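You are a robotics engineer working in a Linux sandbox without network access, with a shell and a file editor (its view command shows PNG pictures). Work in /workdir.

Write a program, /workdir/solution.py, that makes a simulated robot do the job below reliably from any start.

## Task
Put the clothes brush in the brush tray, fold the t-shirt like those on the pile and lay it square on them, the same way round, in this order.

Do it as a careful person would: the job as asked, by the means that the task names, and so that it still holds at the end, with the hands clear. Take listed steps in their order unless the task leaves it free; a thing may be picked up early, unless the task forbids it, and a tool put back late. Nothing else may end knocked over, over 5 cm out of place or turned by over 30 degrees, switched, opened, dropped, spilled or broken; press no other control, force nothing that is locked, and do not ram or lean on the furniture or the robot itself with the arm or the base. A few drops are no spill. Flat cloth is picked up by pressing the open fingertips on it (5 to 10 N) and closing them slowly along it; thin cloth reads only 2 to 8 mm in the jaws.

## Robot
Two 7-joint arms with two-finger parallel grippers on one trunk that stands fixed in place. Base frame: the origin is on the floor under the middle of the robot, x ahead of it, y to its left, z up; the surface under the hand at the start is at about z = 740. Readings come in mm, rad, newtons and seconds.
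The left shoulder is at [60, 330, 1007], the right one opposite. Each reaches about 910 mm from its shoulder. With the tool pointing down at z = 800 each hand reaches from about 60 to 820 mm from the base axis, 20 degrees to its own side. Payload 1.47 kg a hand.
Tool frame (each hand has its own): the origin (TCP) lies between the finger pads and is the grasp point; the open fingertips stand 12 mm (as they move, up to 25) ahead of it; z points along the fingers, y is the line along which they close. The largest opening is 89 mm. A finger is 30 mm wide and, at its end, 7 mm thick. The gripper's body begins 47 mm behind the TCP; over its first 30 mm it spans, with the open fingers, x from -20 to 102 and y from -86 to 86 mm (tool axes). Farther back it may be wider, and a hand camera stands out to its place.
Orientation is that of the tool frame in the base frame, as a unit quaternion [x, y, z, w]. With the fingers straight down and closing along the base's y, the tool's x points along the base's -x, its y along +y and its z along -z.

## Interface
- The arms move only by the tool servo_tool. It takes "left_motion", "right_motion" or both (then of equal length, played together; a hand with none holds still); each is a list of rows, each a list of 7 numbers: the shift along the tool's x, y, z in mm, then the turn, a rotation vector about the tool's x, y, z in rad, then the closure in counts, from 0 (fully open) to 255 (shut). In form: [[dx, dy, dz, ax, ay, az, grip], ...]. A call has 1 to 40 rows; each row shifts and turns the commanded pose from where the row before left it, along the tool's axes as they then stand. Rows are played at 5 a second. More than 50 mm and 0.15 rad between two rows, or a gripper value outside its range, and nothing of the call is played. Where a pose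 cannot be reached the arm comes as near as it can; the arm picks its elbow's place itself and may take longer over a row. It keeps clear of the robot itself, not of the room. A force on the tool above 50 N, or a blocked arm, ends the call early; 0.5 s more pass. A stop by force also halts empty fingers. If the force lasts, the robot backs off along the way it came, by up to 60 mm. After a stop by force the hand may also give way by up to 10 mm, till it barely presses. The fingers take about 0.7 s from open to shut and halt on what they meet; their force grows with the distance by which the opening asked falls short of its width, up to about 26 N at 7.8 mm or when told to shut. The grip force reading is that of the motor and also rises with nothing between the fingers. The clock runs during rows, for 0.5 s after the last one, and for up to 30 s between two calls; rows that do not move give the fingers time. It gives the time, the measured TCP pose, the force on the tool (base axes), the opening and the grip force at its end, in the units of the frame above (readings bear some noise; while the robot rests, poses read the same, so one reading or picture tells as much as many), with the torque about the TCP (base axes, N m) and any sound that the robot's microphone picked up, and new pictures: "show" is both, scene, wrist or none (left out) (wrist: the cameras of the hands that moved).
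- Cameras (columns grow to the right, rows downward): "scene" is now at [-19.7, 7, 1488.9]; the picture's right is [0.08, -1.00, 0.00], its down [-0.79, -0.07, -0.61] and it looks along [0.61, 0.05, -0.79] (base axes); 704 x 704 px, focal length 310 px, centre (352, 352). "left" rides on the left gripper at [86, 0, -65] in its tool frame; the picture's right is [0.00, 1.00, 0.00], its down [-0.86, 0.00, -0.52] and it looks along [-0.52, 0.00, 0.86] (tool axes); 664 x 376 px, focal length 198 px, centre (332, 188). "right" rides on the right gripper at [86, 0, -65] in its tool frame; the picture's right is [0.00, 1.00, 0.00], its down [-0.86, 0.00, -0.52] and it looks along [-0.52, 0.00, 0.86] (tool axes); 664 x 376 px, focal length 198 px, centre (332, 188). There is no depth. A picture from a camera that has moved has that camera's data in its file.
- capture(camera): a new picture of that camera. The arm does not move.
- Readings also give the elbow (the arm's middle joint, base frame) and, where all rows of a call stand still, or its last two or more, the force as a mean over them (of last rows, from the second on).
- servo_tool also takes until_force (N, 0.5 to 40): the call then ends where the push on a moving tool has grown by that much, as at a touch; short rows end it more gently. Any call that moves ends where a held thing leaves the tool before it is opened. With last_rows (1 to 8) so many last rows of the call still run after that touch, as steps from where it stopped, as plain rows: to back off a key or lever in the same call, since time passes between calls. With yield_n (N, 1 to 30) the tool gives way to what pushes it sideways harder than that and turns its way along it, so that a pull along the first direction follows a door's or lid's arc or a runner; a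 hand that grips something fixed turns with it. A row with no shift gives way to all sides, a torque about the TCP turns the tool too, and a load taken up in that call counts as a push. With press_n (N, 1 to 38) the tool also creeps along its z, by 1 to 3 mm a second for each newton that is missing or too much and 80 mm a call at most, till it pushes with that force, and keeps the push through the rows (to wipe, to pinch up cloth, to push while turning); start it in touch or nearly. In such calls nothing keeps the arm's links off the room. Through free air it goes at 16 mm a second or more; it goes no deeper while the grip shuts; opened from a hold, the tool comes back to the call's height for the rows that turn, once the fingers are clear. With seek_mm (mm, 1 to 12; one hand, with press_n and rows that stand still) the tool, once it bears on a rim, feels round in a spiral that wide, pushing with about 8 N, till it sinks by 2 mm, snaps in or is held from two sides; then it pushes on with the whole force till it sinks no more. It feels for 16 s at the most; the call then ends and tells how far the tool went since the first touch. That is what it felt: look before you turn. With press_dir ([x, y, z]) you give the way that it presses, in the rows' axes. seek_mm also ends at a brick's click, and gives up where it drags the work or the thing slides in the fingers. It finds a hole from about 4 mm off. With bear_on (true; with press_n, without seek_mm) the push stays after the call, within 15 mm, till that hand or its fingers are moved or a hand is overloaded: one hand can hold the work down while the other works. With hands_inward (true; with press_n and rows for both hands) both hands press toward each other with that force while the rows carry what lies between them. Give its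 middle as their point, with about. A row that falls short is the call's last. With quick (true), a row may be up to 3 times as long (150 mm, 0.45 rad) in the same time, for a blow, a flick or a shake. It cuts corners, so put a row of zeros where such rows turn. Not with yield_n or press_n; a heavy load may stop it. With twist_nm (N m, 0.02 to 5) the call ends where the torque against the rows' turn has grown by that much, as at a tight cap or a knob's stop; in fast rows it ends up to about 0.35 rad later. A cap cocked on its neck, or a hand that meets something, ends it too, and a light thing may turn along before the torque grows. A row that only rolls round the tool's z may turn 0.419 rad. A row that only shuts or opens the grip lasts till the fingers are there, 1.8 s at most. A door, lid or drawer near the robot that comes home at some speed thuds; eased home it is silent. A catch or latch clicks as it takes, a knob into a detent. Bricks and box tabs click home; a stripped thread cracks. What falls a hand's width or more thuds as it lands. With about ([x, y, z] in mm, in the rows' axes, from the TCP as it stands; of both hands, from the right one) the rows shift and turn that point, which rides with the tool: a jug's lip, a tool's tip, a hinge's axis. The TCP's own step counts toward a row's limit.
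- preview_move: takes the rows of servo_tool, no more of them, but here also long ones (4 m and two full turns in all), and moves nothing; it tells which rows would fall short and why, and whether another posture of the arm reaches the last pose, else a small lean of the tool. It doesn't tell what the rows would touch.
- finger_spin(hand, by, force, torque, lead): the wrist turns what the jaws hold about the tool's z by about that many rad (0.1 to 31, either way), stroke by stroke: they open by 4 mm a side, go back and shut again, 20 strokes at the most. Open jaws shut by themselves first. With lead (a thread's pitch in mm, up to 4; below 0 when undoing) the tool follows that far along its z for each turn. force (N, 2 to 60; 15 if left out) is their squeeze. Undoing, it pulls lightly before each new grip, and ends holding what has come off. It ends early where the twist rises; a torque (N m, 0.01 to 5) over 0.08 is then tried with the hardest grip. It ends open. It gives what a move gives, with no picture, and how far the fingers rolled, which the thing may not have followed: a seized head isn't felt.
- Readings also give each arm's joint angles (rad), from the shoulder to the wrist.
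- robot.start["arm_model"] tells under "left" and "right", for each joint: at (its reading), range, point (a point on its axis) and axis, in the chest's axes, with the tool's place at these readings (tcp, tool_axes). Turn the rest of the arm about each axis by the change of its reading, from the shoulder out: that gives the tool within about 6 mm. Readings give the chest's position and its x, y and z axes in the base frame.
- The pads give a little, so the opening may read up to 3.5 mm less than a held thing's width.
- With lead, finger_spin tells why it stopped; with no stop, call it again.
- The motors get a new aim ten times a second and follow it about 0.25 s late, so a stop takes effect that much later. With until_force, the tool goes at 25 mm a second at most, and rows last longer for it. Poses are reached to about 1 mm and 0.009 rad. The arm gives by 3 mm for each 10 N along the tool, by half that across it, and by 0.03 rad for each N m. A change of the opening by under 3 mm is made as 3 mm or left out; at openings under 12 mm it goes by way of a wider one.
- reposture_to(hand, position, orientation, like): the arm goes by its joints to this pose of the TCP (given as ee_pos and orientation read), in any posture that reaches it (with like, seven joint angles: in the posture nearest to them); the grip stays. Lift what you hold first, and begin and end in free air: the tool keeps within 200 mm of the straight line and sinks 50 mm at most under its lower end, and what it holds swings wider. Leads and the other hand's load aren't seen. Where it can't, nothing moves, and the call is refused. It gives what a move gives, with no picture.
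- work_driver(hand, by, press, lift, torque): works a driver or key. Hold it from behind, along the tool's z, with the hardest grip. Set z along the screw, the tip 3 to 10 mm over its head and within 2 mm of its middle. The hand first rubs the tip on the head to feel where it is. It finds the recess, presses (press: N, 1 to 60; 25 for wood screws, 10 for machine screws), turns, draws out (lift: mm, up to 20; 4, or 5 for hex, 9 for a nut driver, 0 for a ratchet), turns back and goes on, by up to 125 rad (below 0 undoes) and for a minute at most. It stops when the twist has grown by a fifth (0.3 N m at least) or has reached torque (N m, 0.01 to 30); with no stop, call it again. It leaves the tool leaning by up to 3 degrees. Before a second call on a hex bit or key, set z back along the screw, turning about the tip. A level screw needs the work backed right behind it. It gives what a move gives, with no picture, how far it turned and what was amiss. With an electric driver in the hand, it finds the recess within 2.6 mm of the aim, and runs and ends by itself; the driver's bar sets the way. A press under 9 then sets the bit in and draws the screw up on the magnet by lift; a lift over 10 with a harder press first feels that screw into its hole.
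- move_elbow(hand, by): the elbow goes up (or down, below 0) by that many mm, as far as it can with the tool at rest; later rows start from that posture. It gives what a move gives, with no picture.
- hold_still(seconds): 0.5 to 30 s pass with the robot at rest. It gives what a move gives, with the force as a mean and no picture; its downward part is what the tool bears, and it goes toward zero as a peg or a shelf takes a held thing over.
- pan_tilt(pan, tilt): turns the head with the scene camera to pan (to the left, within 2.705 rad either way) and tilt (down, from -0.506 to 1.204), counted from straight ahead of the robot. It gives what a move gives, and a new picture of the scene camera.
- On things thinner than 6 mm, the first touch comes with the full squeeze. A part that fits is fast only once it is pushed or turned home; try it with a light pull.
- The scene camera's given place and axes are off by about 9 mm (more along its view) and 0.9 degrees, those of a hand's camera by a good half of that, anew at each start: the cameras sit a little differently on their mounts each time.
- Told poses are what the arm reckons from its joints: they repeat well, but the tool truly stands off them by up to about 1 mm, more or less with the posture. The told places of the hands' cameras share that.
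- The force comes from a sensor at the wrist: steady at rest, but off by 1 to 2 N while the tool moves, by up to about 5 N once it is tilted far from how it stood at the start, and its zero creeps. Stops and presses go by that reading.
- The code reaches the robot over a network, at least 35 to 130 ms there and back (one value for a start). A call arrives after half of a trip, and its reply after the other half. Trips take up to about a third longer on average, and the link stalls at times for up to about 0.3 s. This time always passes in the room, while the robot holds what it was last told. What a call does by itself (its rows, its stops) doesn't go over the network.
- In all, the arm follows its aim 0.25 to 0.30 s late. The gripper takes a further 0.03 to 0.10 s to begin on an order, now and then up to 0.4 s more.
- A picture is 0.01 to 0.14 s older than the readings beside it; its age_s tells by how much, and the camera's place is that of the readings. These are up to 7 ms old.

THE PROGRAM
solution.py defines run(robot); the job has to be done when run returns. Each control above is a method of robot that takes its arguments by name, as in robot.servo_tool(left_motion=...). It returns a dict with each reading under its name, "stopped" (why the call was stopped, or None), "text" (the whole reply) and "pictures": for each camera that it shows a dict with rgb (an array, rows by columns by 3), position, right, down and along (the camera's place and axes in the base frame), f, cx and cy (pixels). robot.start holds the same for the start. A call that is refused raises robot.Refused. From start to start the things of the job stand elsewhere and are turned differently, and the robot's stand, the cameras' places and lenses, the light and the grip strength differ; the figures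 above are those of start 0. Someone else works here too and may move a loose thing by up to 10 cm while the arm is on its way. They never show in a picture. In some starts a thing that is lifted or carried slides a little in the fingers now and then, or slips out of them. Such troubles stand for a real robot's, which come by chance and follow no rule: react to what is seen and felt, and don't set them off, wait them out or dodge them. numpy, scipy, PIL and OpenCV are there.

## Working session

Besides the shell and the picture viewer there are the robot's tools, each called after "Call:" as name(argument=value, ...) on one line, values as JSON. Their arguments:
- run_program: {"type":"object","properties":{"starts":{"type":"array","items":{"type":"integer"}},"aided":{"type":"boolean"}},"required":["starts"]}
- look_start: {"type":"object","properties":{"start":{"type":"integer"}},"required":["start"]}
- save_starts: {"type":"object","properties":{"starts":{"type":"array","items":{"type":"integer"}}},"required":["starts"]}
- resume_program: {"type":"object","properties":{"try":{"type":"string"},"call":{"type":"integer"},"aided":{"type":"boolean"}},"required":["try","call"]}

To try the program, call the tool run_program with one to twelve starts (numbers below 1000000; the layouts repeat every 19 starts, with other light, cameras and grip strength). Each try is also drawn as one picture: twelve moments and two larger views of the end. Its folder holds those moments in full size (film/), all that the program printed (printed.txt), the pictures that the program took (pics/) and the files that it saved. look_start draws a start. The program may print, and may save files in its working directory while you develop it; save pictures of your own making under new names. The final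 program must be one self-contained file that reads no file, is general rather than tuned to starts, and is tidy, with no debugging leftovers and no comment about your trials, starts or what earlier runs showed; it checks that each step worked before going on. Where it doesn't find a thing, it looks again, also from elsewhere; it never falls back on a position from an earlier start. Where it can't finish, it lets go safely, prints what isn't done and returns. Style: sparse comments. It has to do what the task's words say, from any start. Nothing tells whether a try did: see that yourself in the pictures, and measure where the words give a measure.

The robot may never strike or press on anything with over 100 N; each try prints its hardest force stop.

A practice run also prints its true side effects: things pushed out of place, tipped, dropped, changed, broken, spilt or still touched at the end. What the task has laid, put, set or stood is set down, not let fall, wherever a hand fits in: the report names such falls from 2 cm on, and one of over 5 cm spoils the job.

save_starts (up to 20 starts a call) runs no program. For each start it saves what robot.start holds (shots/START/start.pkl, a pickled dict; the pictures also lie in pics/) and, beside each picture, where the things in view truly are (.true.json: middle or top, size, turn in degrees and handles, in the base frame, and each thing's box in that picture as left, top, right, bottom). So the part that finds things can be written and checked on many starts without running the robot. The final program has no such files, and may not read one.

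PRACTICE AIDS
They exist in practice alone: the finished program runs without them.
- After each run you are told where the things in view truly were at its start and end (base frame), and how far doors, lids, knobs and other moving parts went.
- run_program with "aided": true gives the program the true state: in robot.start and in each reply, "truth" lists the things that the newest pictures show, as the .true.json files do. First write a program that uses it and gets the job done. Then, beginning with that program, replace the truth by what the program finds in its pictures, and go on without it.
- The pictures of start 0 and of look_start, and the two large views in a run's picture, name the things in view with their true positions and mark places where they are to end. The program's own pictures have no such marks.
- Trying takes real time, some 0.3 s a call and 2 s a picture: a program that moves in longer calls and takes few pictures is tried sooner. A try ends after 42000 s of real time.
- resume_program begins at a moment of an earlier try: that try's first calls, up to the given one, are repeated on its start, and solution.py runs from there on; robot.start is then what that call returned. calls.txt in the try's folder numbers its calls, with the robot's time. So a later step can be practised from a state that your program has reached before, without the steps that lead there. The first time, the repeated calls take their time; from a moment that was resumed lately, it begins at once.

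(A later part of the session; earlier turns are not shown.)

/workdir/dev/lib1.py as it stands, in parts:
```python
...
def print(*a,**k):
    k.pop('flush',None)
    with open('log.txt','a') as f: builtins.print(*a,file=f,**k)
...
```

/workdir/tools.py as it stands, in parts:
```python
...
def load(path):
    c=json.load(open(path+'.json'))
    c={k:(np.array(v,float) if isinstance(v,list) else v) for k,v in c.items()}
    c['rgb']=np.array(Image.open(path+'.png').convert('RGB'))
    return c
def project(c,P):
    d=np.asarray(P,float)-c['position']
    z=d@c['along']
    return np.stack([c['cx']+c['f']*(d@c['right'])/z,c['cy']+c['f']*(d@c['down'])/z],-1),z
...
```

View /workdir/view/sheet.png

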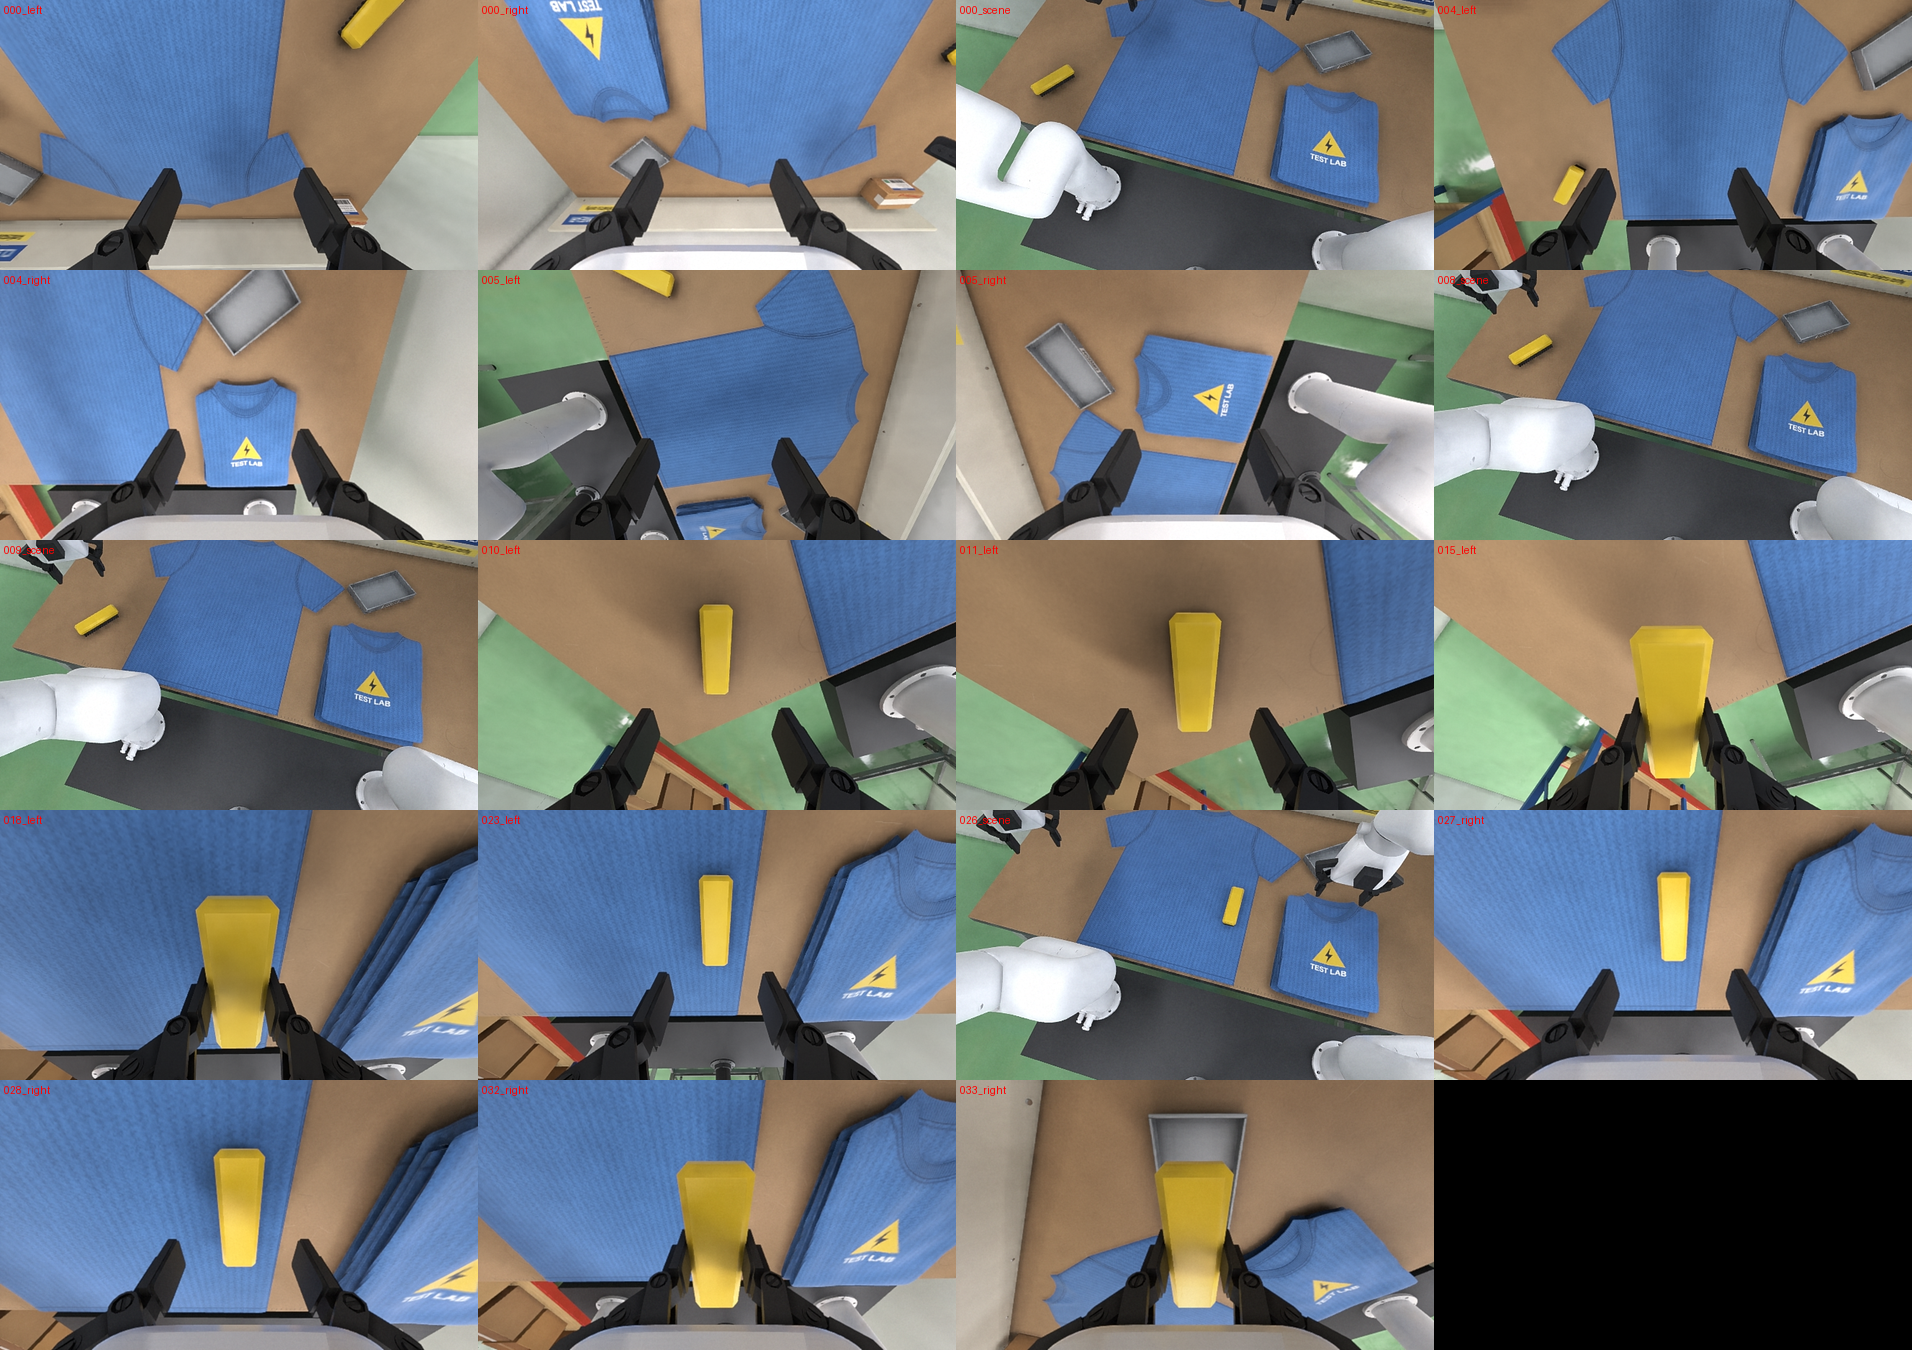

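```bash
cd /workdir; ls; ls dev runs | head -150; cat dev/lib1.py
```

```text
dev
pics
runs
shots
solution.py
start0
tools.py
view
dev:
e1.py
e2.py
e3.py
e4.py
e5.py
e6.py
e7.py
kin.py
lib.py
lib1.py
lib2.py
sheet.py
stage.py
tops.py

runs:
002_start0
003_start0
004_start0
004_start14
005_start0
005_start1
005_start10
005_start11
005_start13
005_start15
005_start18
005_start2
005_start3
005_start4
005_start7
005_start8
006_start0
006_start1
006_start2
006_start3
006_start4
007_start0
007_start1
007_start10
007_start11
007_start13
007_start15
007_start18
007_start2
007_start3
007_start4
007_start7
007_start8
008_start0
008_start1
008_start12
008_start14
008_start18
008_start2
008_start3
008_start4
008_start5
008_start6
008_start7
008_start9
009_start0
009_start1
009_start12
009_start14
009_start18
009_start2
009_start3
009_start4
009_start5
009_start6
009_start7
009_start9
import time
import numpy as np
from scipy.spatial.transform import Rotation as Rot, Slerp
import builtins
def print(*a,**k):
    k.pop('flush',None)
    with open('log.txt','a') as f: builtins.print(*a,file=f,**k)
say=builtins.print
DOWN=np.diag([1.,-1,-1])
def pose(yaw=0,lean=0,toward=0):
    t=np.radians(toward)
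    return Rot.from_rotvec(np.radians(lean)*np.array([np.sin(t),-np.cos(t),0])).as_matrix()@Rot.from_euler('z',yaw,degrees=True).as_matrix()@DOWN
def counts(w): return float(np.clip(255*(1-w/89),0,255))
class Bot:
    def __init__(s,robot):
        s.r=robot; s.st=dict(robot.start); s.t0=time.time()
        s.grip={h:(255. if s.st[h+'_grip_width']<15 else counts(s.st[h+'_grip_width'])) for h in('left','right')}
    def p(s,h): return np.array(s.st[h+'_ee_pos'],float)
    def R(s,h): return Rot.from_quat(s.st[h+'_orientation']).as_matrix()
    def log(s,tag,o,hs=('left','right')):
        s.st.update(o)
        print(f"[{time.time()-s.t0:.0f}s clk {o.get('clock')}] {tag} stop={o.get('stopped')}",*[f"\n    {h} p={o[h+'_ee_pos']} F={o[h+'_wrist_force']} w={o[h+'_grip_width']} g={o[h+'_gripper_force']}" for h in hs if h+'_ee_pos' in o],flush=True)
        extra=[l for l in o['text'].split('\n') if not l.startswith(('left_','right_','clock','chest','head')) and 'joints allow' not in l]
        if extra: print('    TEXT',extra)
        return o
    def play(s,paths,tag='',**kw):
        """paths: hand -> list of (p,R,grip), one per row"""
        n=max(len(v) for v in paths.values())
        for i in range(0,n,40):
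            args={}
            for h,v in paths.items():
                v=(v+[v[-1]]*n)[:n][i:i+40]
                p,R=(s.p(h),s.R(h)) if i==0 else (paths[h]+[paths[h][-1]]*n)[i-1][:2]; rows=[]
                for q,Q,g in v:
                    rows.append([*map(float,R.T@(q-p)),*map(float,Rot.from_matrix(R.T@Q).as_rotvec()),float(g)])
                    p,R=q,Q
                args[h+'_motion']=rows; s.grip[h]=v[-1][2]
            k=dict(kw)
            if i+40<n: k.pop('show',None)
            o=s.log(tag,s.r.servo_tool(**args,**k),list(paths))
            if o['stopped']: break
        return o
    def go(s,tag='',step=45,turn=.13,rows=1,hold=0,**kw):
        """left=/right= lists of waypoints (p,R,grip), None keeps the last"""
        way={h:kw.pop(h) for h in('left','right') if h in kw}
        way={h:([w] if isinstance(w,tuple) else w) for h,w in way.items()}
        cur={h:(s.p(h),s.R(h),s.grip[h]) for h in way}; paths={h:[] for h in way}
        for k in range(max(len(w) for w in way.values())):
            nxt={}
            for h,w in way.items():
                t=(tuple(w[k])+(None,None))[:3] if k<len(w) else (None,)*3
                nxt[h]=tuple(c if x is None else (np.array(x,float) if j<2 else x) for j,(c,x) in enumerate(zip(cur[h],t)))
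            n=rows
            for h in way:
                n=max(n,int(np.ceil(np.linalg.norm(nxt[h][0]-cur[h][0])/step)),int(np.ceil(Rot.from_matrix(cur[h][1].T@nxt[h][1]).magnitude()/turn)))
            for h in way:
                rv=Rot.from_matrix(cur[h][1].T@nxt[h][1]).as_rotvec()
                for i in range(1,n+1):
                    f=i/n
                    paths[h].append((cur[h][0]+f*(nxt[h][0]-cur[h][0]),cur[h][1]@Rot.from_rotvec(f*rv).as_matrix(),cur[h][2]+f*(nxt[h][2]-cur[h][2])))
            cur=nxt
        for h in way: paths[h]+=[paths[h][-1]]*hold
        return s.play(paths,tag,**kw)
    def snap(s,cam):
        o=s.r.capture(camera=cam)
        if 'truth' in o:
            for t in o['truth']:
                if t['name']=='blue t-shirt': print('    TRUTH',{k:v for k,v in t.items() if k not in('name','box')})
        return o['pictures'][cam]
def look_R(cam_pos,target):
    """tool pose whose hand camera at cam_pos looks at target, upside down picture, returns (p,R)"""
    a=np.array(target,float)-cam_pos; a/=np.linalg.norm(a)
    r=np.cross([0,0,1.],a); r/=np.linalg.norm(r); d=np.cross(a,r)
    C=np.array([[0,1,0],[-.8545,0,-.5194],[-.5194,0,.8545]]).T
    R=np.array([r,d,a]).T@C.T
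    R=Rot.from_matrix(R).as_matrix()
    return np.array(cam_pos)-R@[86,0,-65],R
def truth(o,name):
    return next((t for t in o.get('truth',[]) if t['name']==name),None)
def home(b):
    for h,s in(('left',1),('right',-1)):
        b.log('home',b.r.reposture_to(hand=h,position=[400,s*330,1000],orientation=Rot.from_matrix(pose(0)).as_quat().tolist(),like=[0,-.4,0,2.2,0,1.3,0]),[h])
        print(b.st[h+'_joint angles'],b.st[h+'_elbow'])
STARTS= {309.9: 0, 287.7: 1, 346.1: 2, 361.0: 3, 336.2: 4, 341.5: 5, 295.0: 6, 361.1: 7, 315.6: 8, 358.1: 9, 346.9: 10, 343.0: 11, 302.1: 12, 309.7: 13, 279.0: 14, 301.6: 15, 338.1: 16, 316.1: 17, 365.5: 18}
def ext(w): return np.sqrt(55**2-(w/2-9)**2)-30
def tcp(tip,R,w=4): return np.array(tip,float)-ext(w)*R[:,2]+[0,0,15*abs(R[2,0])]
def tip_of(b,h,w=4):
    R=b.R(h); return b.p(h)+ext(w)*R[:,2]-[0,0,15*abs(R[2,0])]
def park(b):
    b.go('park',left=([330,520,1000],pose(30),0),right=([330,-520,1000],pose(-30),0))
def pinch(b,spots,w0,d,fix=1.0,n=6,force=6,z=742,order=None):
    """spots: hand -> (edge xy, outward xy, R); the inner finger stands d inside the edge"""
    over={};down={};shut={}
    for h,(e,o,R) in spots.items():
        e,o=np.r_[e,z+DRY].astype(float),np.r_[o,0].astype(float)
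        p=tcp(e+o*(w0/2-d),R,w0)
        over[h]=(p+[0,0,45],R,counts(w0)); down[h]=(p-[0,0,.5],); shut[h]=-o*(w0/2-3)*fix
    for h in (order or []): b.go('over',**{h:over[h]})
    if not order: b.go('over',**over)
    b.go('down',step=15,**down)
    b.go('shut',rows=n,hold=3,**({} if DRY else dict(press_n=force)),**{h:(b.p(h)+shut[h],None,255) for h in spots})
def release(b,dirs,w=45,sweep=35):
    way={}
    for h,u in dirs.items():
        u=np.r_[u,0].astype(float); p=b.p(h)
        way[h]=[(p+u*(w/2-4)-[0,0,2],None,counts(w)),(p+u*(w/2+sweep)+[0,0,0],),(p+u*(w/2+sweep+5)+[0,0,70],)]
    b.go('release',rows=3,**way)
def unit(deg): return np.array([np.cos(np.radians(deg)),np.sin(np.radians(deg))])
def ori(frame,hd,pitch=0,side=0):
    """heading hd relative to frame; fingers lean by pitch toward frame dir and by side toward its left"""
    return Rot.from_euler('z',frame,degrees=True).as_matrix()@Rot.from_euler('y',-pitch,degrees=True).as_matrix()@Rot.from_euler('x',side,degrees=True).as_matrix()@pose(hd)
def shirt(b):
    t=truth(b.r.capture(camera='scene'),'blue t-shirt'); print('    TRUTH',t); return t
def frame(t):
    C=np.array(t['corners'])[:,:2]; n=np.array(t['neck'][:2])
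    C=C[np.argsort(-np.linalg.norm(C-n,axis=1))][:2]; F=C.mean(0)
    e=C[0]-C[1]; a=np.array([-e[1],e[0]])/np.linalg.norm(e); a*=np.sign(a@(n-F))
    return F,np.degrees(np.arctan2(a[1],a[0])),(n-F)@a+22
```

```bash
cd /workdir; cat dev/lib2.py; echo -------; cat dev/e7.py; echo ------; cat tools.py; echo -----; cat dev/stage.py; cat dev/sheet.py; cat dev/tops.py
```

```text
DRY=0
def lean_for(h,p,free=690,per=4.,most=30):
    d=np.array(p[:2],float)-[60,330*SIDE[h]]
    return float(np.clip((np.linalg.norm(d)-free)/per,0,most)),np.degrees(np.arctan2(d[1],d[0]))
SIDE={'left':1,'right':-1}
def wrap(a,mid=0,span=360): return (a-mid+span/2)%span-span/2+mid
def see(b,*cams):
    for c in cams: o=b.r.capture(camera=c)
    return o
def look(b,**at):
    """hand -> (camera xy, camera z, heading, lean)"""
    way={}
    for h,(xy,z,hd,ln) in at.items():
        R=pose(hd,ln,hd); way[h]=(np.r_[xy,z]-R@[86,0,-65],R)
    return b.go('look',show='wrist',**way)
def survey(b):
    home(b)
    look(b,left=((620,300),1150,0,15),right=((620,-250),1150,0,15))
    o=look(b,left=((480,430),1150,80,10),right=((420,-400),1150,-80,10))
    park(b); return see(b,'scene')
def pick_brush(b,h,base):
    t=truth(see(b,'scene'),'clothes brush') or b.brush
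    c=np.array(t['centre'][:2]); hd=wrap(t['yaw'],lean_for(h,c)[1]*.6+15*SIDE[h],180)
    o=b.go('hover',show='wrist',**{h:([*c,900],pose(hd),0)})
    o=b.go('hover',show='wrist',**{h:([*c,825],pose(hd),0)})
    t=truth(o,'clothes brush'); print('    BRUSH',t)
    c=np.array(t['centre'][:2]); hd=wrap(t['yaw'],hd,180)
    b.go('down',step=20,**{h:[([*c,815],pose(hd),counts(75)),([*c,base+10+25],)]})
    b.go('grip',**{h:(None,None,255)})
    o=b.go('up',show='wrist',**{h:(b.p(h)+[0,0,120],)}); print('    BRUSH',truth(o,'clothes brush'))
def put_brush(b,h,c,R,base):
    o=b.go('over',show='wrist',**{h:([*c,base+35+50],R)}); print('    BRUSH',truth(o,'clothes brush'))
    b.go('down',step=20,**{h:([*c,base+35+8],R)})
    b.go('touch',step=4,until_force=3,**{h:([*c,base+35-8],R)})
    b.go('open',**{h:(None,None,counts(70))})
    o=b.go('up',show='wrist',**{h:([*c,900],R)}); print('    BRUSH',truth(o,'clothes brush'),truth(o,'brush tray'))
    b.brush=truth(o,'clothes brush')
def brush_step(b,tray):
    pick_brush(b,'left',740)
    b.go('carry',left=([450,30,880],pose(0))); put_brush(b,'left',[450,30],pose(0),742)
    b.go('park',left=([330,520,1000],pose(30),0),right=([400,-200,980],pose(0),0))
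    pick_brush(b,'right',742)
    c=np.array(tray.get('top',tray.get('centre'))[:2]); hd=wrap(tray['yaw'],-90,180); ln,to=lean_for('right',c,705)
    o=b.go('carry',show='wrist',right=([*c,900],pose(hd,ln,to))); t=truth(o,'brush tray'); print('    TRAY',t,ln)
    c=np.array(t.get('top',t.get('centre'))[:2]); put_brush(b,'right',c,pose(wrap(t['yaw'],-90,180),ln,to),744)
def side_fold2(b,s,yc,yce,V):
    far,near=('left','right') if s>0 else ('right','left')
    d=32; ang=29
    o=np.array([-np.sin(np.radians(ang)),s*np.cos(np.radians(ang))])
    e=np.array([198+509,yc+s*355.])
    b.go('clear',**{far:([450,s*330,950],pose(0)),near:([400,-s*250,950],pose(0))})
    pinch(b,{far:(e,o,pose(s*ang,12,s*ang)),near:([198+35,yc+s*249.],[0,s],pose(0))},60,d,order=[far,near])
    mat={far:e-o*d,near:np.array([233,yc+s*(249.-d)])}
    way={far:[],near:[]}
    drag=yce-yc; a0=0
    if abs(drag)>5:
        for h in way:
            R=b.R(h); way[h]+=[(tcp([mat[h][0],mat[h][1]+s*5,742+50],R),R),(tcp([mat[h][0],mat[h][1]+drag-s*20,742+70],R),R)]
        b.go('drag',step=30,**way); b.snap('scene'); way={far:[],near:[]}; a0=3
    v0,v1=V.get('line',(140,157)); th=(v1-v0)/680
    for a in np.linspace(0,np.pi,11)[1+a0:]:
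        for h in way:
            v=v0+th*(mat[h][0]-198); L=s*(mat[h][1]-yc)-v
            y=yce+s*(v+L*np.cos(a))
            z=742+.9*(L+7)*(.55*np.sin(a)+.45*(1-abs(np.cos(a))))+14*a/np.pi
            hd=s*ang*np.cos(a)
            R=pose(hd,12+15*np.sin(a)+(18 if s<0 else 0)*a/np.pi,hd) if h==far else pose(0)
            way[h].append((tcp([mat[h][0]+th*L*(1-np.cos(a)),y,z+(V.get('fz',0)*(1+(s>0))/2*a/np.pi if h==far else 0)],R),R))
    b.go('arc',step=45,**way)
    sw=V.get('sweep',35); w=45; way={}
    for h,u,k in((far,[o[0],-o[1],0],sw),(near,[0,-s,0],35)):
        u=np.array(u); p=b.p(h)
        way[h]=[(p+u*(w/2-4)-[0,0,2],None,counts(w)),(p+u*(w/2+k),),(p+u*(w/2+k+5)+[0,0,70],)]
    b.go('release',rows=3,**way)
    b.go('back',**{near:(b.p(near)+[30,-s*250,30],),far:(b.p(far)+[-60,s*40,60],)})
    park(b)
def hem_fold2(b,V):
    t=shirt(b); C=np.array(t['corners'])[:,:2]; C=C[np.argsort(C[:,0])][:2]; m=C.mean(0); half=abs(C[0,1]-C[1,1])/2
    if DRY: m=np.array([192,30.]); half=133
    d=V.get('hd',32); v=half-V.get('hin',20); short=V.get('short',45)
    b.go('clear',show='wrist',left=([330,m[1]+200,950],pose(80)),right=([330,m[1]-200,950],pose(-80)))
    sp={h:([m[0],m[1]+s*v],[-1,0],pose(90*s)) for h,s in SIDE.items()}
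    pinch(b,sp,55,d,z=745); spread=V.get('spread',0); way={h:[] for h in sp}
    if V['hem']=='drag':
        b.go('lift',step=35,**{h:(tcp([m[0]+d+10,sp[h][0][1]+SIDE[h]*spread,742+V.get('H',330)],b.R(h)),) for h in sp})
        b.snap('left'); t=shirt(b)
        neck=np.array(t['neck'][:2]) if not DRY else np.array([680,30.]); end=neck[0]-short-d; L=335-d-(short-10)/2; dy=neck[1]-m[1]
        for a in np.linspace(np.pi/2,np.pi,6):
            for h in sp:
                z=DRY+742+.95*L*(.45*np.sin(a)+.55*(1-abs(np.cos(a))))+22*a/np.pi
                way[h].append((tcp([end-L-L*np.cos(a),sp[h][0][1]+dy+SIDE[h]*spread,z],b.R(h)),))
    else:
        neck=np.array(t['neck'][:2]) if not DRY else np.array([870,30.]); end=neck[0]-short-d; L=(end-m[0]-d)/2; dy=neck[1]-m[1]; k=V.get('round',.45)
        for a in np.linspace(0,np.pi,13)[1:]:
            for h in sp:
                z=DRY+742+V.get("hs",.95)*L*(k*np.sin(a)+(1-k)*(1-abs(np.cos(a))))+22*a/np.pi; f=(1-np.cos(a))/2
                R=ori(0,90*SIDE[h],24*f**2)
                way[h].append((tcp([end-L-L*np.cos(a),sp[h][0][1]+dy*f+SIDE[h]*spread*min(1,a),z],R),R))
    b.go('arc',step=40,**way)
    release(b,{h:[1,0] for h in sp},sweep=V.get('hsweep',35))
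    park(b); return shirt(b)
def turn2(b,t,V):
    F,ang,L=frame(t)
    if DRY: F,ang,L=np.array([345 if V['hem']=='drag' else 530,30.]),0,365
    a=unit(ang); bb=unit(ang+90); c=F+a*L/2; th=V['theta']-ang; c2=np.array([440,80.])
    k=V.get('tk',45); rel={'left':(75,k),'right':(-135,-k)}; w=60
    P={h:c+a*u+bb*v for h,(u,v) in rel.items()}
    def at(h,f,z):
        q=c+(c2-c)*min(1,f*2.5)+Rot.from_euler('z',th*f,degrees=True).as_matrix()[:2,:2]@(P[h]-c)
        ln,to=lean_for(h,q); hd=ang-70+th*f; return q,hd
    ln,to=lean_for('left',P['left'],700)
    def R_(h,f): return pose(ang+(-90 if h=='left' else -70)+th*f,ln*max(0,1-f*3) if h=='left' else 0,0)
    def p_(h,f,z):
        R=R_(h,f); return np.r_[at(h,f,z)[0],z+abs(R[2,1])*w/2+15*abs(R[2,0])]-ext(w)*R[:,2]
    b.go('over',**{h:(p_(h,0,810+DRY),R_(h,0),counts(w)) for h in rel})
    b.go('down',step=18,**{h:(p_(h,0,750+DRY),) for h in rel})
    kw={} if DRY else dict(press_n=V.get('tf',4))
    b.go('press',rows=3,**kw,**{h:(None,) for h in rel})
    dz={h:b.p(h)[2]-p_(h,0,0)[2] for h in rel}
    b.go('turn',**kw,**{h:[(p_(h,f,dz[h]),R_(h,f)) for f in np.linspace(0,1,24)[1:]] for h in rel})
    b.go('up',**{h:(b.p(h)+[0,0,90],) for h in rel})
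    park(b); return shirt(b)
def grasp(tip,R): return np.array(tip,float)+[0,0,10]-15*R[:,2]
def transfer2(b,t,pile,V):
    F,ang,L=frame(t)
    if DRY: ang=V['theta']; L=365; F=np.array([440,80])-unit(ang)*L/2
    n=wrap(ang+180); v=V.get('fv',115); d=V['fd']; w0=V['fw']; fix=V.get('fix',1)
    look(b,right=(F-unit(n)*110,1150,n,15))
    b.go('pre',left=([*(F+unit(n+90)*(v+70)),900],ori(n,-80)),right=([*(F-unit(n+90)*(v+50)),900],ori(n,-80)))
    pinch(b,{h:(F+unit(n+90)*v*s,unit(n),ori(n,-90)) for h,s in SIDE.items()},w0,d,fix=fix,z=748,force=V.get('ff',7))
    see(b,'left','right')
    G=np.mean([b.p(h)[:2] for h in SIDE],0); dd=d if fix==1 else (F-G)@unit(n)+12
    H=L-dd+V.get('extra',25); top=779; v+=V.get('fspread',0)
    def at(G,z,n,pl,sl,pr): 
        R={'left':ori(n,-90,pl,-sl),'right':ori(n,-90,pr,0)}
        return {h:(grasp([*(G+unit(n+90)*v*s),z+DRY],R[h]),R[h]) for h,s in SIDE.items()}
    pl=np.array(pile['centre'][:2]); pa=pile['yaw']+90
    E=pl-unit(pa)*(186-dd+V.get('extra',25)*0); over=V.get('over',0)
    G1=G-unit(n)*(H*.5); zh=top+H+10
    W=[at(G-unit(n)*H*.25,742+H*.45,n,0,0,0),at(G1,742+H*.9,n,0,0,0),at(G1,zh,n,0,0,0)]
    b.go('lift',step=35,show='wrist',**{h:[w[h] for w in W] for h in SIDE}); shirt(b)
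    G2=pl+unit(pa)*(186-15+over)
    W=[at(G1+(G2-G1)*f,zh,n+(pa-n)*min(1,f*1.25),50*f,25*f*f,25*f) for f in np.linspace(0,1,17)[1:]]
    b.go('carry',hold=3,show='wrist',**{h:[w[h] for w in W] for h in SIDE}); shirt(b)
    W=[at(E+(G2-E)*f,top+14+(zh-top-14)*(f**1.15),pa,50*f-10*(1-f),25*f,25*f-20*(1-f)) for f in np.linspace(1,0,15)[1:]]
    b.go('lay',show='wrist',**{h:[w[h] for w in W] for h in SIDE}); shirt(b)
    release(b,{h:-unit(pa) for h in SIDE},sweep=V.get('fsweep',30))
    b.go('away',left=(b.p('left')+[120,150,100],),right=(b.p('right')+[120,0,100],))
    b.go('away',left=([400,330,1000],pose(0)),right=([420,-400,1000],pose(-60)))
    b.log('home',b.r.reposture_to(hand='right',position=[400,-330,1000],orientation=Rot.from_matrix(pose(-60)).as_quat().tolist(),like=[0,-.4,0,2.2,0,1.3,1]),['right'])
    b.go('open',right=(None,None,0))
    look(b,right=(pl-[0,20],1180,-90,15))
    b.go('away',right=([500,-450,1100],pose(-30)))
    look(b,left=((390,pl[1]+380),960,90,-25))
    b.go('away',left=([400,330,1000],pose(0)),right=([450,-100,1050],pose(0)))
    return shirt(b)
-------
P={'a':dict(fd=30,fw=55),'b':dict(fd=45,fw=70),'c':dict(fd=60,fw=85,fsweep=50),'d':dict(fd=57,fw=45,fix=0),'e':dict(fd=77,fw=65,fix=0,fsweep=45),'f':dict(fd=45,fw=55,fix=-1)}
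VAR={0:dict(P['a'],hem='drag',sweep=35),4:dict(P['b'],hem='drag',sweep=55),3:dict(P['c'],hem='drag',spread=4,fz=8),
     7:dict(P['d'],hem='drag',spread=4,sweep=55,fz=8),2:dict(P['e'],hem='drag',H=290,fz=-4),1:dict(P['f'],hem='drag',H=290,spread=4,sweep=55,fz=-4),
     14:dict(P['a'],hem='flat',sweep=35),18:dict(P['b'],hem='flat',sweep=55,spread=4),5:dict(P['c'],hem='flat',round=.2,hs=.8,fz=8),
     6:dict(P['d'],hem='flat',round=.2,hs=.8,spread=4,sweep=55,fz=8),9:dict(P['e'],hem='flat',round=.7,hs=.95,fz=-4),12:dict(P['f'],hem='flat',round=.7,hs=.75,sweep=55,fz=-4)}
def run(robot):
    S=STARTS[round(robot.start['pictures']['scene']['f'],1)]; V=dict(VAR[S],theta=150); print(S,V,time.time())
    b=Bot(robot); o=survey(b); yc=truth(o,'blue t-shirt')['centre'][1]
    pile=max((t for t in robot.start['truth'] if t['name'].startswith('folded')),key=lambda t:t['centre'][2])
    yce=max(20,yc-170)
    side_fold2(b,-1,yc,yce,V)
    y2=shirt(b)['own_corners'][1][1]-249
    side_fold2(b,1,y2,y2,V)
    t=hem_fold2(b,V)
    t=turn2(b,t,V)
    transfer2(b,t,pile,V)
------
import numpy as np, cv2, json, pickle
from PIL import Image
def load(path):
    c=json.load(open(path+'.json'))
    c={k:(np.array(v,float) if isinstance(v,list) else v) for k,v in c.items()}
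    c['rgb']=np.array(Image.open(path+'.png').convert('RGB'))
    return c
def project(c,P):
    d=np.asarray(P,float)-c['position']
    z=d@c['along']
    return np.stack([c['cx']+c['f']*(d@c['right'])/z,c['cy']+c['f']*(d@c['down'])/z],-1),z
def top(c,z=742,x=(100,1100),y=(-800,900),s=1.0,grid=True):
    xs=np.arange(x[1],x[0],-s); ys=np.arange(y[1],y[0],-s)
    X,Y=np.meshgrid(xs,ys,indexing='ij')
    uv,d=project(c,np.stack([X,Y,np.full_like(X,z)],-1))
    uv[d<=0]=-10
    im=cv2.remap(c['rgb'],(uv[...,0]-.5).astype('f4'),(uv[...,1]-.5).astype('f4'),cv2.INTER_CUBIC)
    if grid:
        for gx in range(int(np.ceil(x[0]/100))*100,x[1]+1,100):
            for gy in range(int(np.ceil(y[0]/100))*100,y[1]+1,100):
                p=(int((y[1]-gy)/s),int((x[1]-gx)/s))
                cv2.drawMarker(im,p,(255,255,255),cv2.MARKER_CROSS,7,1)
            cv2.putText(im,str(gx),(2,int((x[1]-gx)/s)+4),0,.4,(255,255,0),1)
        for gy in range(int(np.ceil(y[0]/100))*100,y[1]+1,100):
            cv2.putText(im,str(gy),(int((y[1]-gy)/s)-12,12),0,.4,(255,255,0),1)
    return im
def save(im,name): Image.fromarray(im).save('/workdir/view/'+name+'.png')
-----
"""stage.py RUN TAG CAM [n]: pictures taken by CAM at/after the n-th log tag, via calls order"""
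import sys,glob,os,re,ast
sys.path.insert(0,'/workdir')
from tools import *
def runs(run): return sorted(sum([glob.glob(f'/workdir/runs/{r}*') for r in run.split(',')],[]),key=lambda d:(d.split('/')[-1][:3],int(d.split('start')[-1].split('_')[0])))
def truths(d): return [ast.literal_eval(l.strip()[6:]) for l in open(d+'/log.txt') if "TRUTH {'name'" in l]
def bright(im): return np.clip(im*(130/max(20,np.median(im[...,2])))**.7,0,255).astype('u1')
def grid(ims,cols,name):
    while len(ims)%cols: ims.append(ims[0]*0)
    save(np.vstack([np.hstack(ims[i:i+cols]) for i in range(0,len(ims),cols)]),name)
def label(im,t): cv2.putText(im,t,(35,32),0,.55,(255,80,80),2); return im
import sys,glob,os
from PIL import Image,ImageDraw
def sheet(files,out,cols=3,scale=1.0,crop=(60,130,704,560)):
    ims=[]
    for f in files:
        im=Image.open(f).convert('RGB')
        if im.size==(704,704): im=im.crop((20,150,684,526))
        elif 'flip' in os.environ: im=im.rotate(180)
        im=im.resize((int(664*scale),int(376*scale)),Image.LANCZOS)
        ImageDraw.Draw(im).text((4,4),os.path.basename(f)[:-4],fill=(255,0,0)); ims.append(im)
    w,h=ims[0].size
    W=Image.new('RGB',(w*cols,h*((len(ims)+cols-1)//cols)))
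    for i,im in enumerate(ims): W.paste(im,((i%cols)*w,(i//cols)*h))
    W.save(out)
if __name__=='__main__':
    run=sorted(glob.glob(f'/workdir/runs/{sys.argv[1]}*'))[-1]
    fs=[f for f in sorted(glob.glob(run+'/pics/*.png')) if not os.path.basename(f).startswith('000')]
    if len(sys.argv)>2: fs=[f for f in fs if any(k in os.path.basename(f) for k in sys.argv[2].split(','))]
    sheet(fs,'/workdir/view/sheet.png',int(os.environ.get('cols',3)),float(os.environ.get('scale',.85)))
import sys,glob,os
sys.path.insert(0,'/workdir')
from tools import *
run=sys.argv[1]; idx=[int(i) for i in sys.argv[2].split(',')]
x=eval(os.environ.get('X','(150,950)')); y=eval(os.environ.get('Y','(-200,250)')); s=float(os.environ.get('S',1.5)); cols=int(os.environ.get('cols',6)); z=float(os.environ.get('Z',748))
ims=[]
for d in sorted(sum([glob.glob(f'/workdir/runs/{r}*') for r in run.split(',')],[]),key=lambda d:(d.split('/')[-1][:3],int(d.split('start')[-1].split('_')[0]))):
    fs=sorted(glob.glob(d+'/pics/*_scene.png'))
    for i in idx:
        try: f=fs[i]
        except IndexError: continue
        im=top(load(f[:-4]),z,x,y,s)
        im=np.clip(im*(130/np.median(im[...,2]))**.7,0,255).astype('u1')
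        cv2.putText(im,d.split('/')[-1].replace('start','s')+':'+os.path.basename(f)[:3],(35,32),0,.55,(255,80,80),2); ims.append(im)
while len(ims)%cols: ims.append(ims[0]*0)
save(np.vstack([np.hstack(ims[i:i+cols]) for i in range(0,len(ims),cols)]),'tops')
```

View /workdir/start0/pics/000_scene.png

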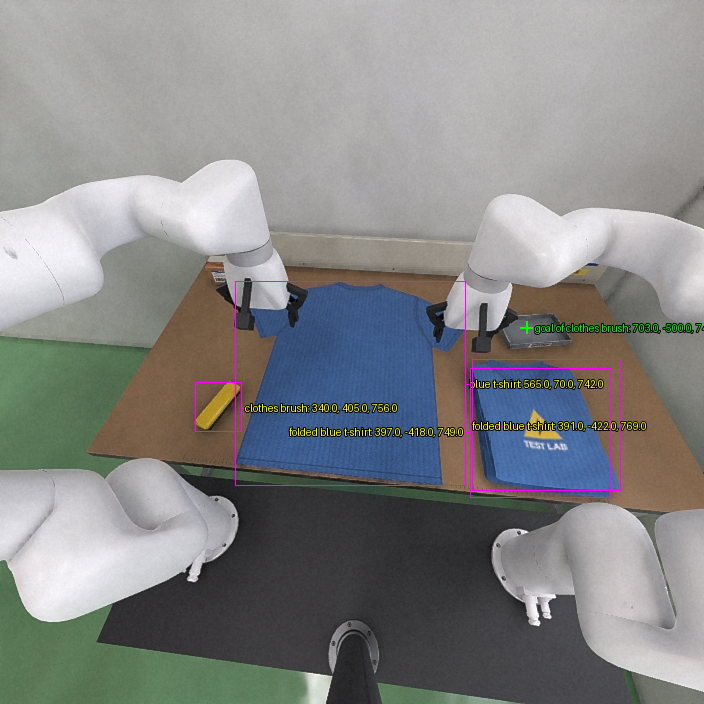

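```bash
cd /workdir; ls runs/008_start3/pics runs/009_start0/pics | grep -v json | tr '\n' ' '; cat runs/009_start0/calls.txt | cut -c1-110; cat shots/0/pics/000_scene.true.json
```

```text
runs/008_start3/pics: 000_left.png 000_right.png 000_scene.png 004_left.png 004_right.png 005_left.png 005_right.png 008_scene.png 009_scene.png 010_left.png 011_left.png 015_left.png 018_left.png 023_left.png 026_scene.png 027_right.png 028_right.png 032_right.png 033_right.png  runs/009_start0/pics: 000_left.png 000_right.png 000_scene.png 004_left.png 004_right.png 005_left.png 005_right.png 008_scene.png 017_scene.png 024_scene.png 037_scene.png 038_left.png 038_right.png 045_left.png 046_scene.png 051_scene.png 060_scene.png 061_right.png 067_left.png 068_right.png 069_left.png 069_right.png 071_scene.png 072_left.png 072_right.png 073_scene.png 074_left.png 074_right.png 075_scene.png 082_right.png 085_left.png 087_scene.png 1 3.9 s reposture_to
2 7.4 s reposture_to
3 9.8 s servo_tool
4 13.4 s servo_tool
5 15.4 s servo_tool
6 15.4 s capture
7 17.6 s servo_tool
8 20.4 s servo_tool
9 24.0 s servo_tool
10 25.4 s servo_tool
11 27.8 s servo_tool
12 30.0 s servo_tool
13 30.1 s capture
14 34.2 s servo_tool
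15 36.8 s servo_tool
16 38.6 s servo_tool
17 42.2 s servo_tool
18 42.3 s capture
19 45.1 s servo_tool
20 47.2 s servo_tool
21 50.7 s servo_tool
22 51.9 s servo_tool
23 54.3 s servo_tool
24 58.9 s servo_tool
25 61.5 s servo_tool
26 63.4 s servo_tool
27 67.6 s servo_tool
28 67.7 s capture
29 70.7 s servo_tool
30 73.1 s servo_tool
31 74.9 s servo_tool
32 77.3 s servo_tool
33 80.7 s servo_tool
34 80.7 s capture
35 80.8 s capture
36 84.6 s servo_tool
37 87.8 s servo_tool
38 91.9 s servo_tool
39 92.0 s capture
40 96.4 s servo_tool
41 98.3 s servo_tool
42 99.5 s servo_tool
43 104.7 s servo_tool
44 105.7 s servo_tool
45 110.1 s servo_tool
46 110.2 s capture
47 114.4 s servo_tool
48 119.5 s servo_tool
49 121.5 s servo_tool
50 122.9 s servo_tool
51 125.3 s servo_tool
52 125.4 s capture
53 125.5 s capture
54 129.9 s servo_tool
55 130.0 s capture
56 134.4 s servo_tool
57 134.5 s capture
58 138.0 s servo_tool
59 138.1 s capture
60 140.2 s servo_tool
61 142.6 s servo_tool
62 146.6 s servo_tool
63 149.8 s reposture_to
64 151.0 s servo_tool
65 152.6 s servo_tool
66 155.1 s servo_tool
67 159.0 s servo_tool
68 163.0 s servo_tool
69 163.1 s capture
{"time_s": 0.0, "things": [{"name": "clothes brush", "centre": [340.0, 405.0, 756.0], "size": [140.0, 42.0, 33.0], "yaw": -20.0, "tilt": 0, "foot_top_z": [740.0, 773.0], "box": [195, 382, 241, 431]}, {"name": "brush tray", "top": [703.0, -500.0, 744.0], "size": [188.0, 108.0], "yaw": -79.0}, {"name": "blue t-shirt", "centre": [565.0, 70.0, 742.0], "corners": [[198.0, -179.0, 742.0], [738.0, -302.0, 742.0], [738.0, 442.0, 742.0], [198.0, 319.0, 742.0]], "top_z": 746.0, "own_corners": [[198.0, -179.0, 742.0], [198.0, 319.0, 742.0], [748.0, 432.0, 741.0], [747.0, -292.0, 741.0]], "lies_open": 1.0, "neck": [878.0, 70.0, 742.0], "box": [235, 281, 465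, 485]}, {"name": "folded blue t-shirt", "centre": [391.0, -422.0, 769.0], "size": [286.0, 372.0, 20.0], "yaw": -89.0, "tilt": 0, "foot_top_z": [760.0, 779.0], "box": [472, 359, 620, 490]}, {"name": "folded blue t-shirt", "centre": [397.0, -418.0, 749.0], "size": [286.0, 372.0, 20.0], "yaw": -91.0, "tilt": 0, "foot_top_z": [736.0, 762.0], "box": [470, 368, 610, 497]}]}
```

```bash
cd /workdir; cat > dev/colours.py <<'EOF'
import sys,glob,json
sys.path.insert(0,'/workdir')
from tools import *
def patch(c,P):
    uv,d=project(c,np.array(P,float)); u,v=int(uv[0]),int(uv[1])
    if d<=0 or not(3<u<c['rgb'].shape[1]-3 and 3<v<c['rgb'].shape[0]-3): return None
    return np.median(c['rgb'][v-2:v+3,u-2:u+3].reshape(-1,3),0).astype(int)
for d in sorted(glob.glob('runs/008_start*')):
    S=int(d.split('start')[-1]); T={}
    for t in json.load(open(f'shots/{S}/pics/000_scene.true.json'))['things']: T.setdefault(t['name'],t)
    yc=T['blue t-shirt']['centre'][1]
    for f in ['008_scene','005_left','005_right']:
        c=load(f'{d}/pics/{f}')
        out=[patch(c,[450,yc+(150 if 'left' in f else -200),742]),patch(c,[860,yc+(320 if 'left' in f else -250),740] if 'scene' in f else [250,yc+300,740] if 'left' in f else [620,-600,740])]
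        if 'clothes brush' in T: out.append(patch(c,T['clothes brush']['centre'][:2]+[770]))
        if 'brush tray' in T: t=T['brush tray']; out.append(patch(c,t.get('top',t.get('centre'))))
        print(S,f,*out)
EOF
python dev/colours.py
```

```text
0 008_scene [ 61  91 139] [122  96  71] [154 126  54] [111 112 116]
0 005_left [ 96 148 213] [181 151 116] [254 234  98] None
0 005_right [ 84 133 194] None None [143 149 151]
1 008_scene [ 68 108 167] [134 110  84] [166 144  42] [124 133 140]
1 005_left [ 91 131 192] [212 169 136] [255 249 112] [8 6 6]
1 005_right [104 160 240] None None [168 179 193]
12 008_scene [ 64 100 150] [125 103  75] [178 152  43] [117 123 125]
12 005_left [ 76 116 167] [175 146 113] [241 211  78] [35 35 34]
12 005_right [ 99 142 191] None None [165 165 157]
14 008_scene [ 69 105 153] [129 102  74] [187 157  42] [115 117 116]
14 005_left [ 72 111 164] [172 143 111] [236 209  78] [35 37 36]
14 005_right [ 95 136 190] None None [158 157 158]
18 008_scene [ 77 116 174] [146 117  88] [210 175  48] [138 142 147]
18 005_left [ 82 123 181] [176 144 113] None [195 190 181]
18 005_right [ 97 142 198] None None [151 151 150]
2 008_scene [ 67  98 143] [123  97  68] [171 141  36] [118 118 116]
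2 005_left [ 70 108 159] [185 154 119] [248 224 111] [34 33 33]
2 005_right [ 88 126 172] None None [151 149 146]
3 008_scene [ 72 112 173] [137 111  85] [219 187  54] [120 126 133]
3 005_left [ 71 109 163] [165 136 107] None [33 32 32]
3 005_right [ 98 141 201] None None [159 159 162]
4 008_scene [ 71 109 164] [138 113  83] [109  89  66] [120 126 130]
4 005_left [ 88 142 208] [157 138 110] [242 240 138] None
4 005_right [114 171 242] None None [166 172 175]
5 008_scene [ 67  97 147] [120  93  70] [176 142  37] [116 116 119]
5 005_left [ 74 114 174] [183 155 125] [249 216  73] [166 172 179]
5 005_right [103 155 226] None None [174 182 190]
6 008_scene [ 69 103 155] [132 105  79] [189 156  42] [123 126 128]
6 005_left [ 64 104 156] [146 126  76] [211 199 101] [31 33 34]
6 005_right [ 84 138 206] None None [145 162 171]
7 008_scene [ 63  98 149] [130 105  79] [146 124  41] [108 113 117]
7 005_left [ 76 117 171] [145 120  93] [238 211  85] [131 138 139]
7 005_right [ 82 125 180] None None [126 129 130]
9 008_scene [ 76 119 172] [140 115  85] [195 166  48] [133 140 142]
9 005_left [ 88 134 190] [208 176 139] [255 253 131] [57 57 58]
9 005_right [ 80 122 171] None None [143 148 148]
```

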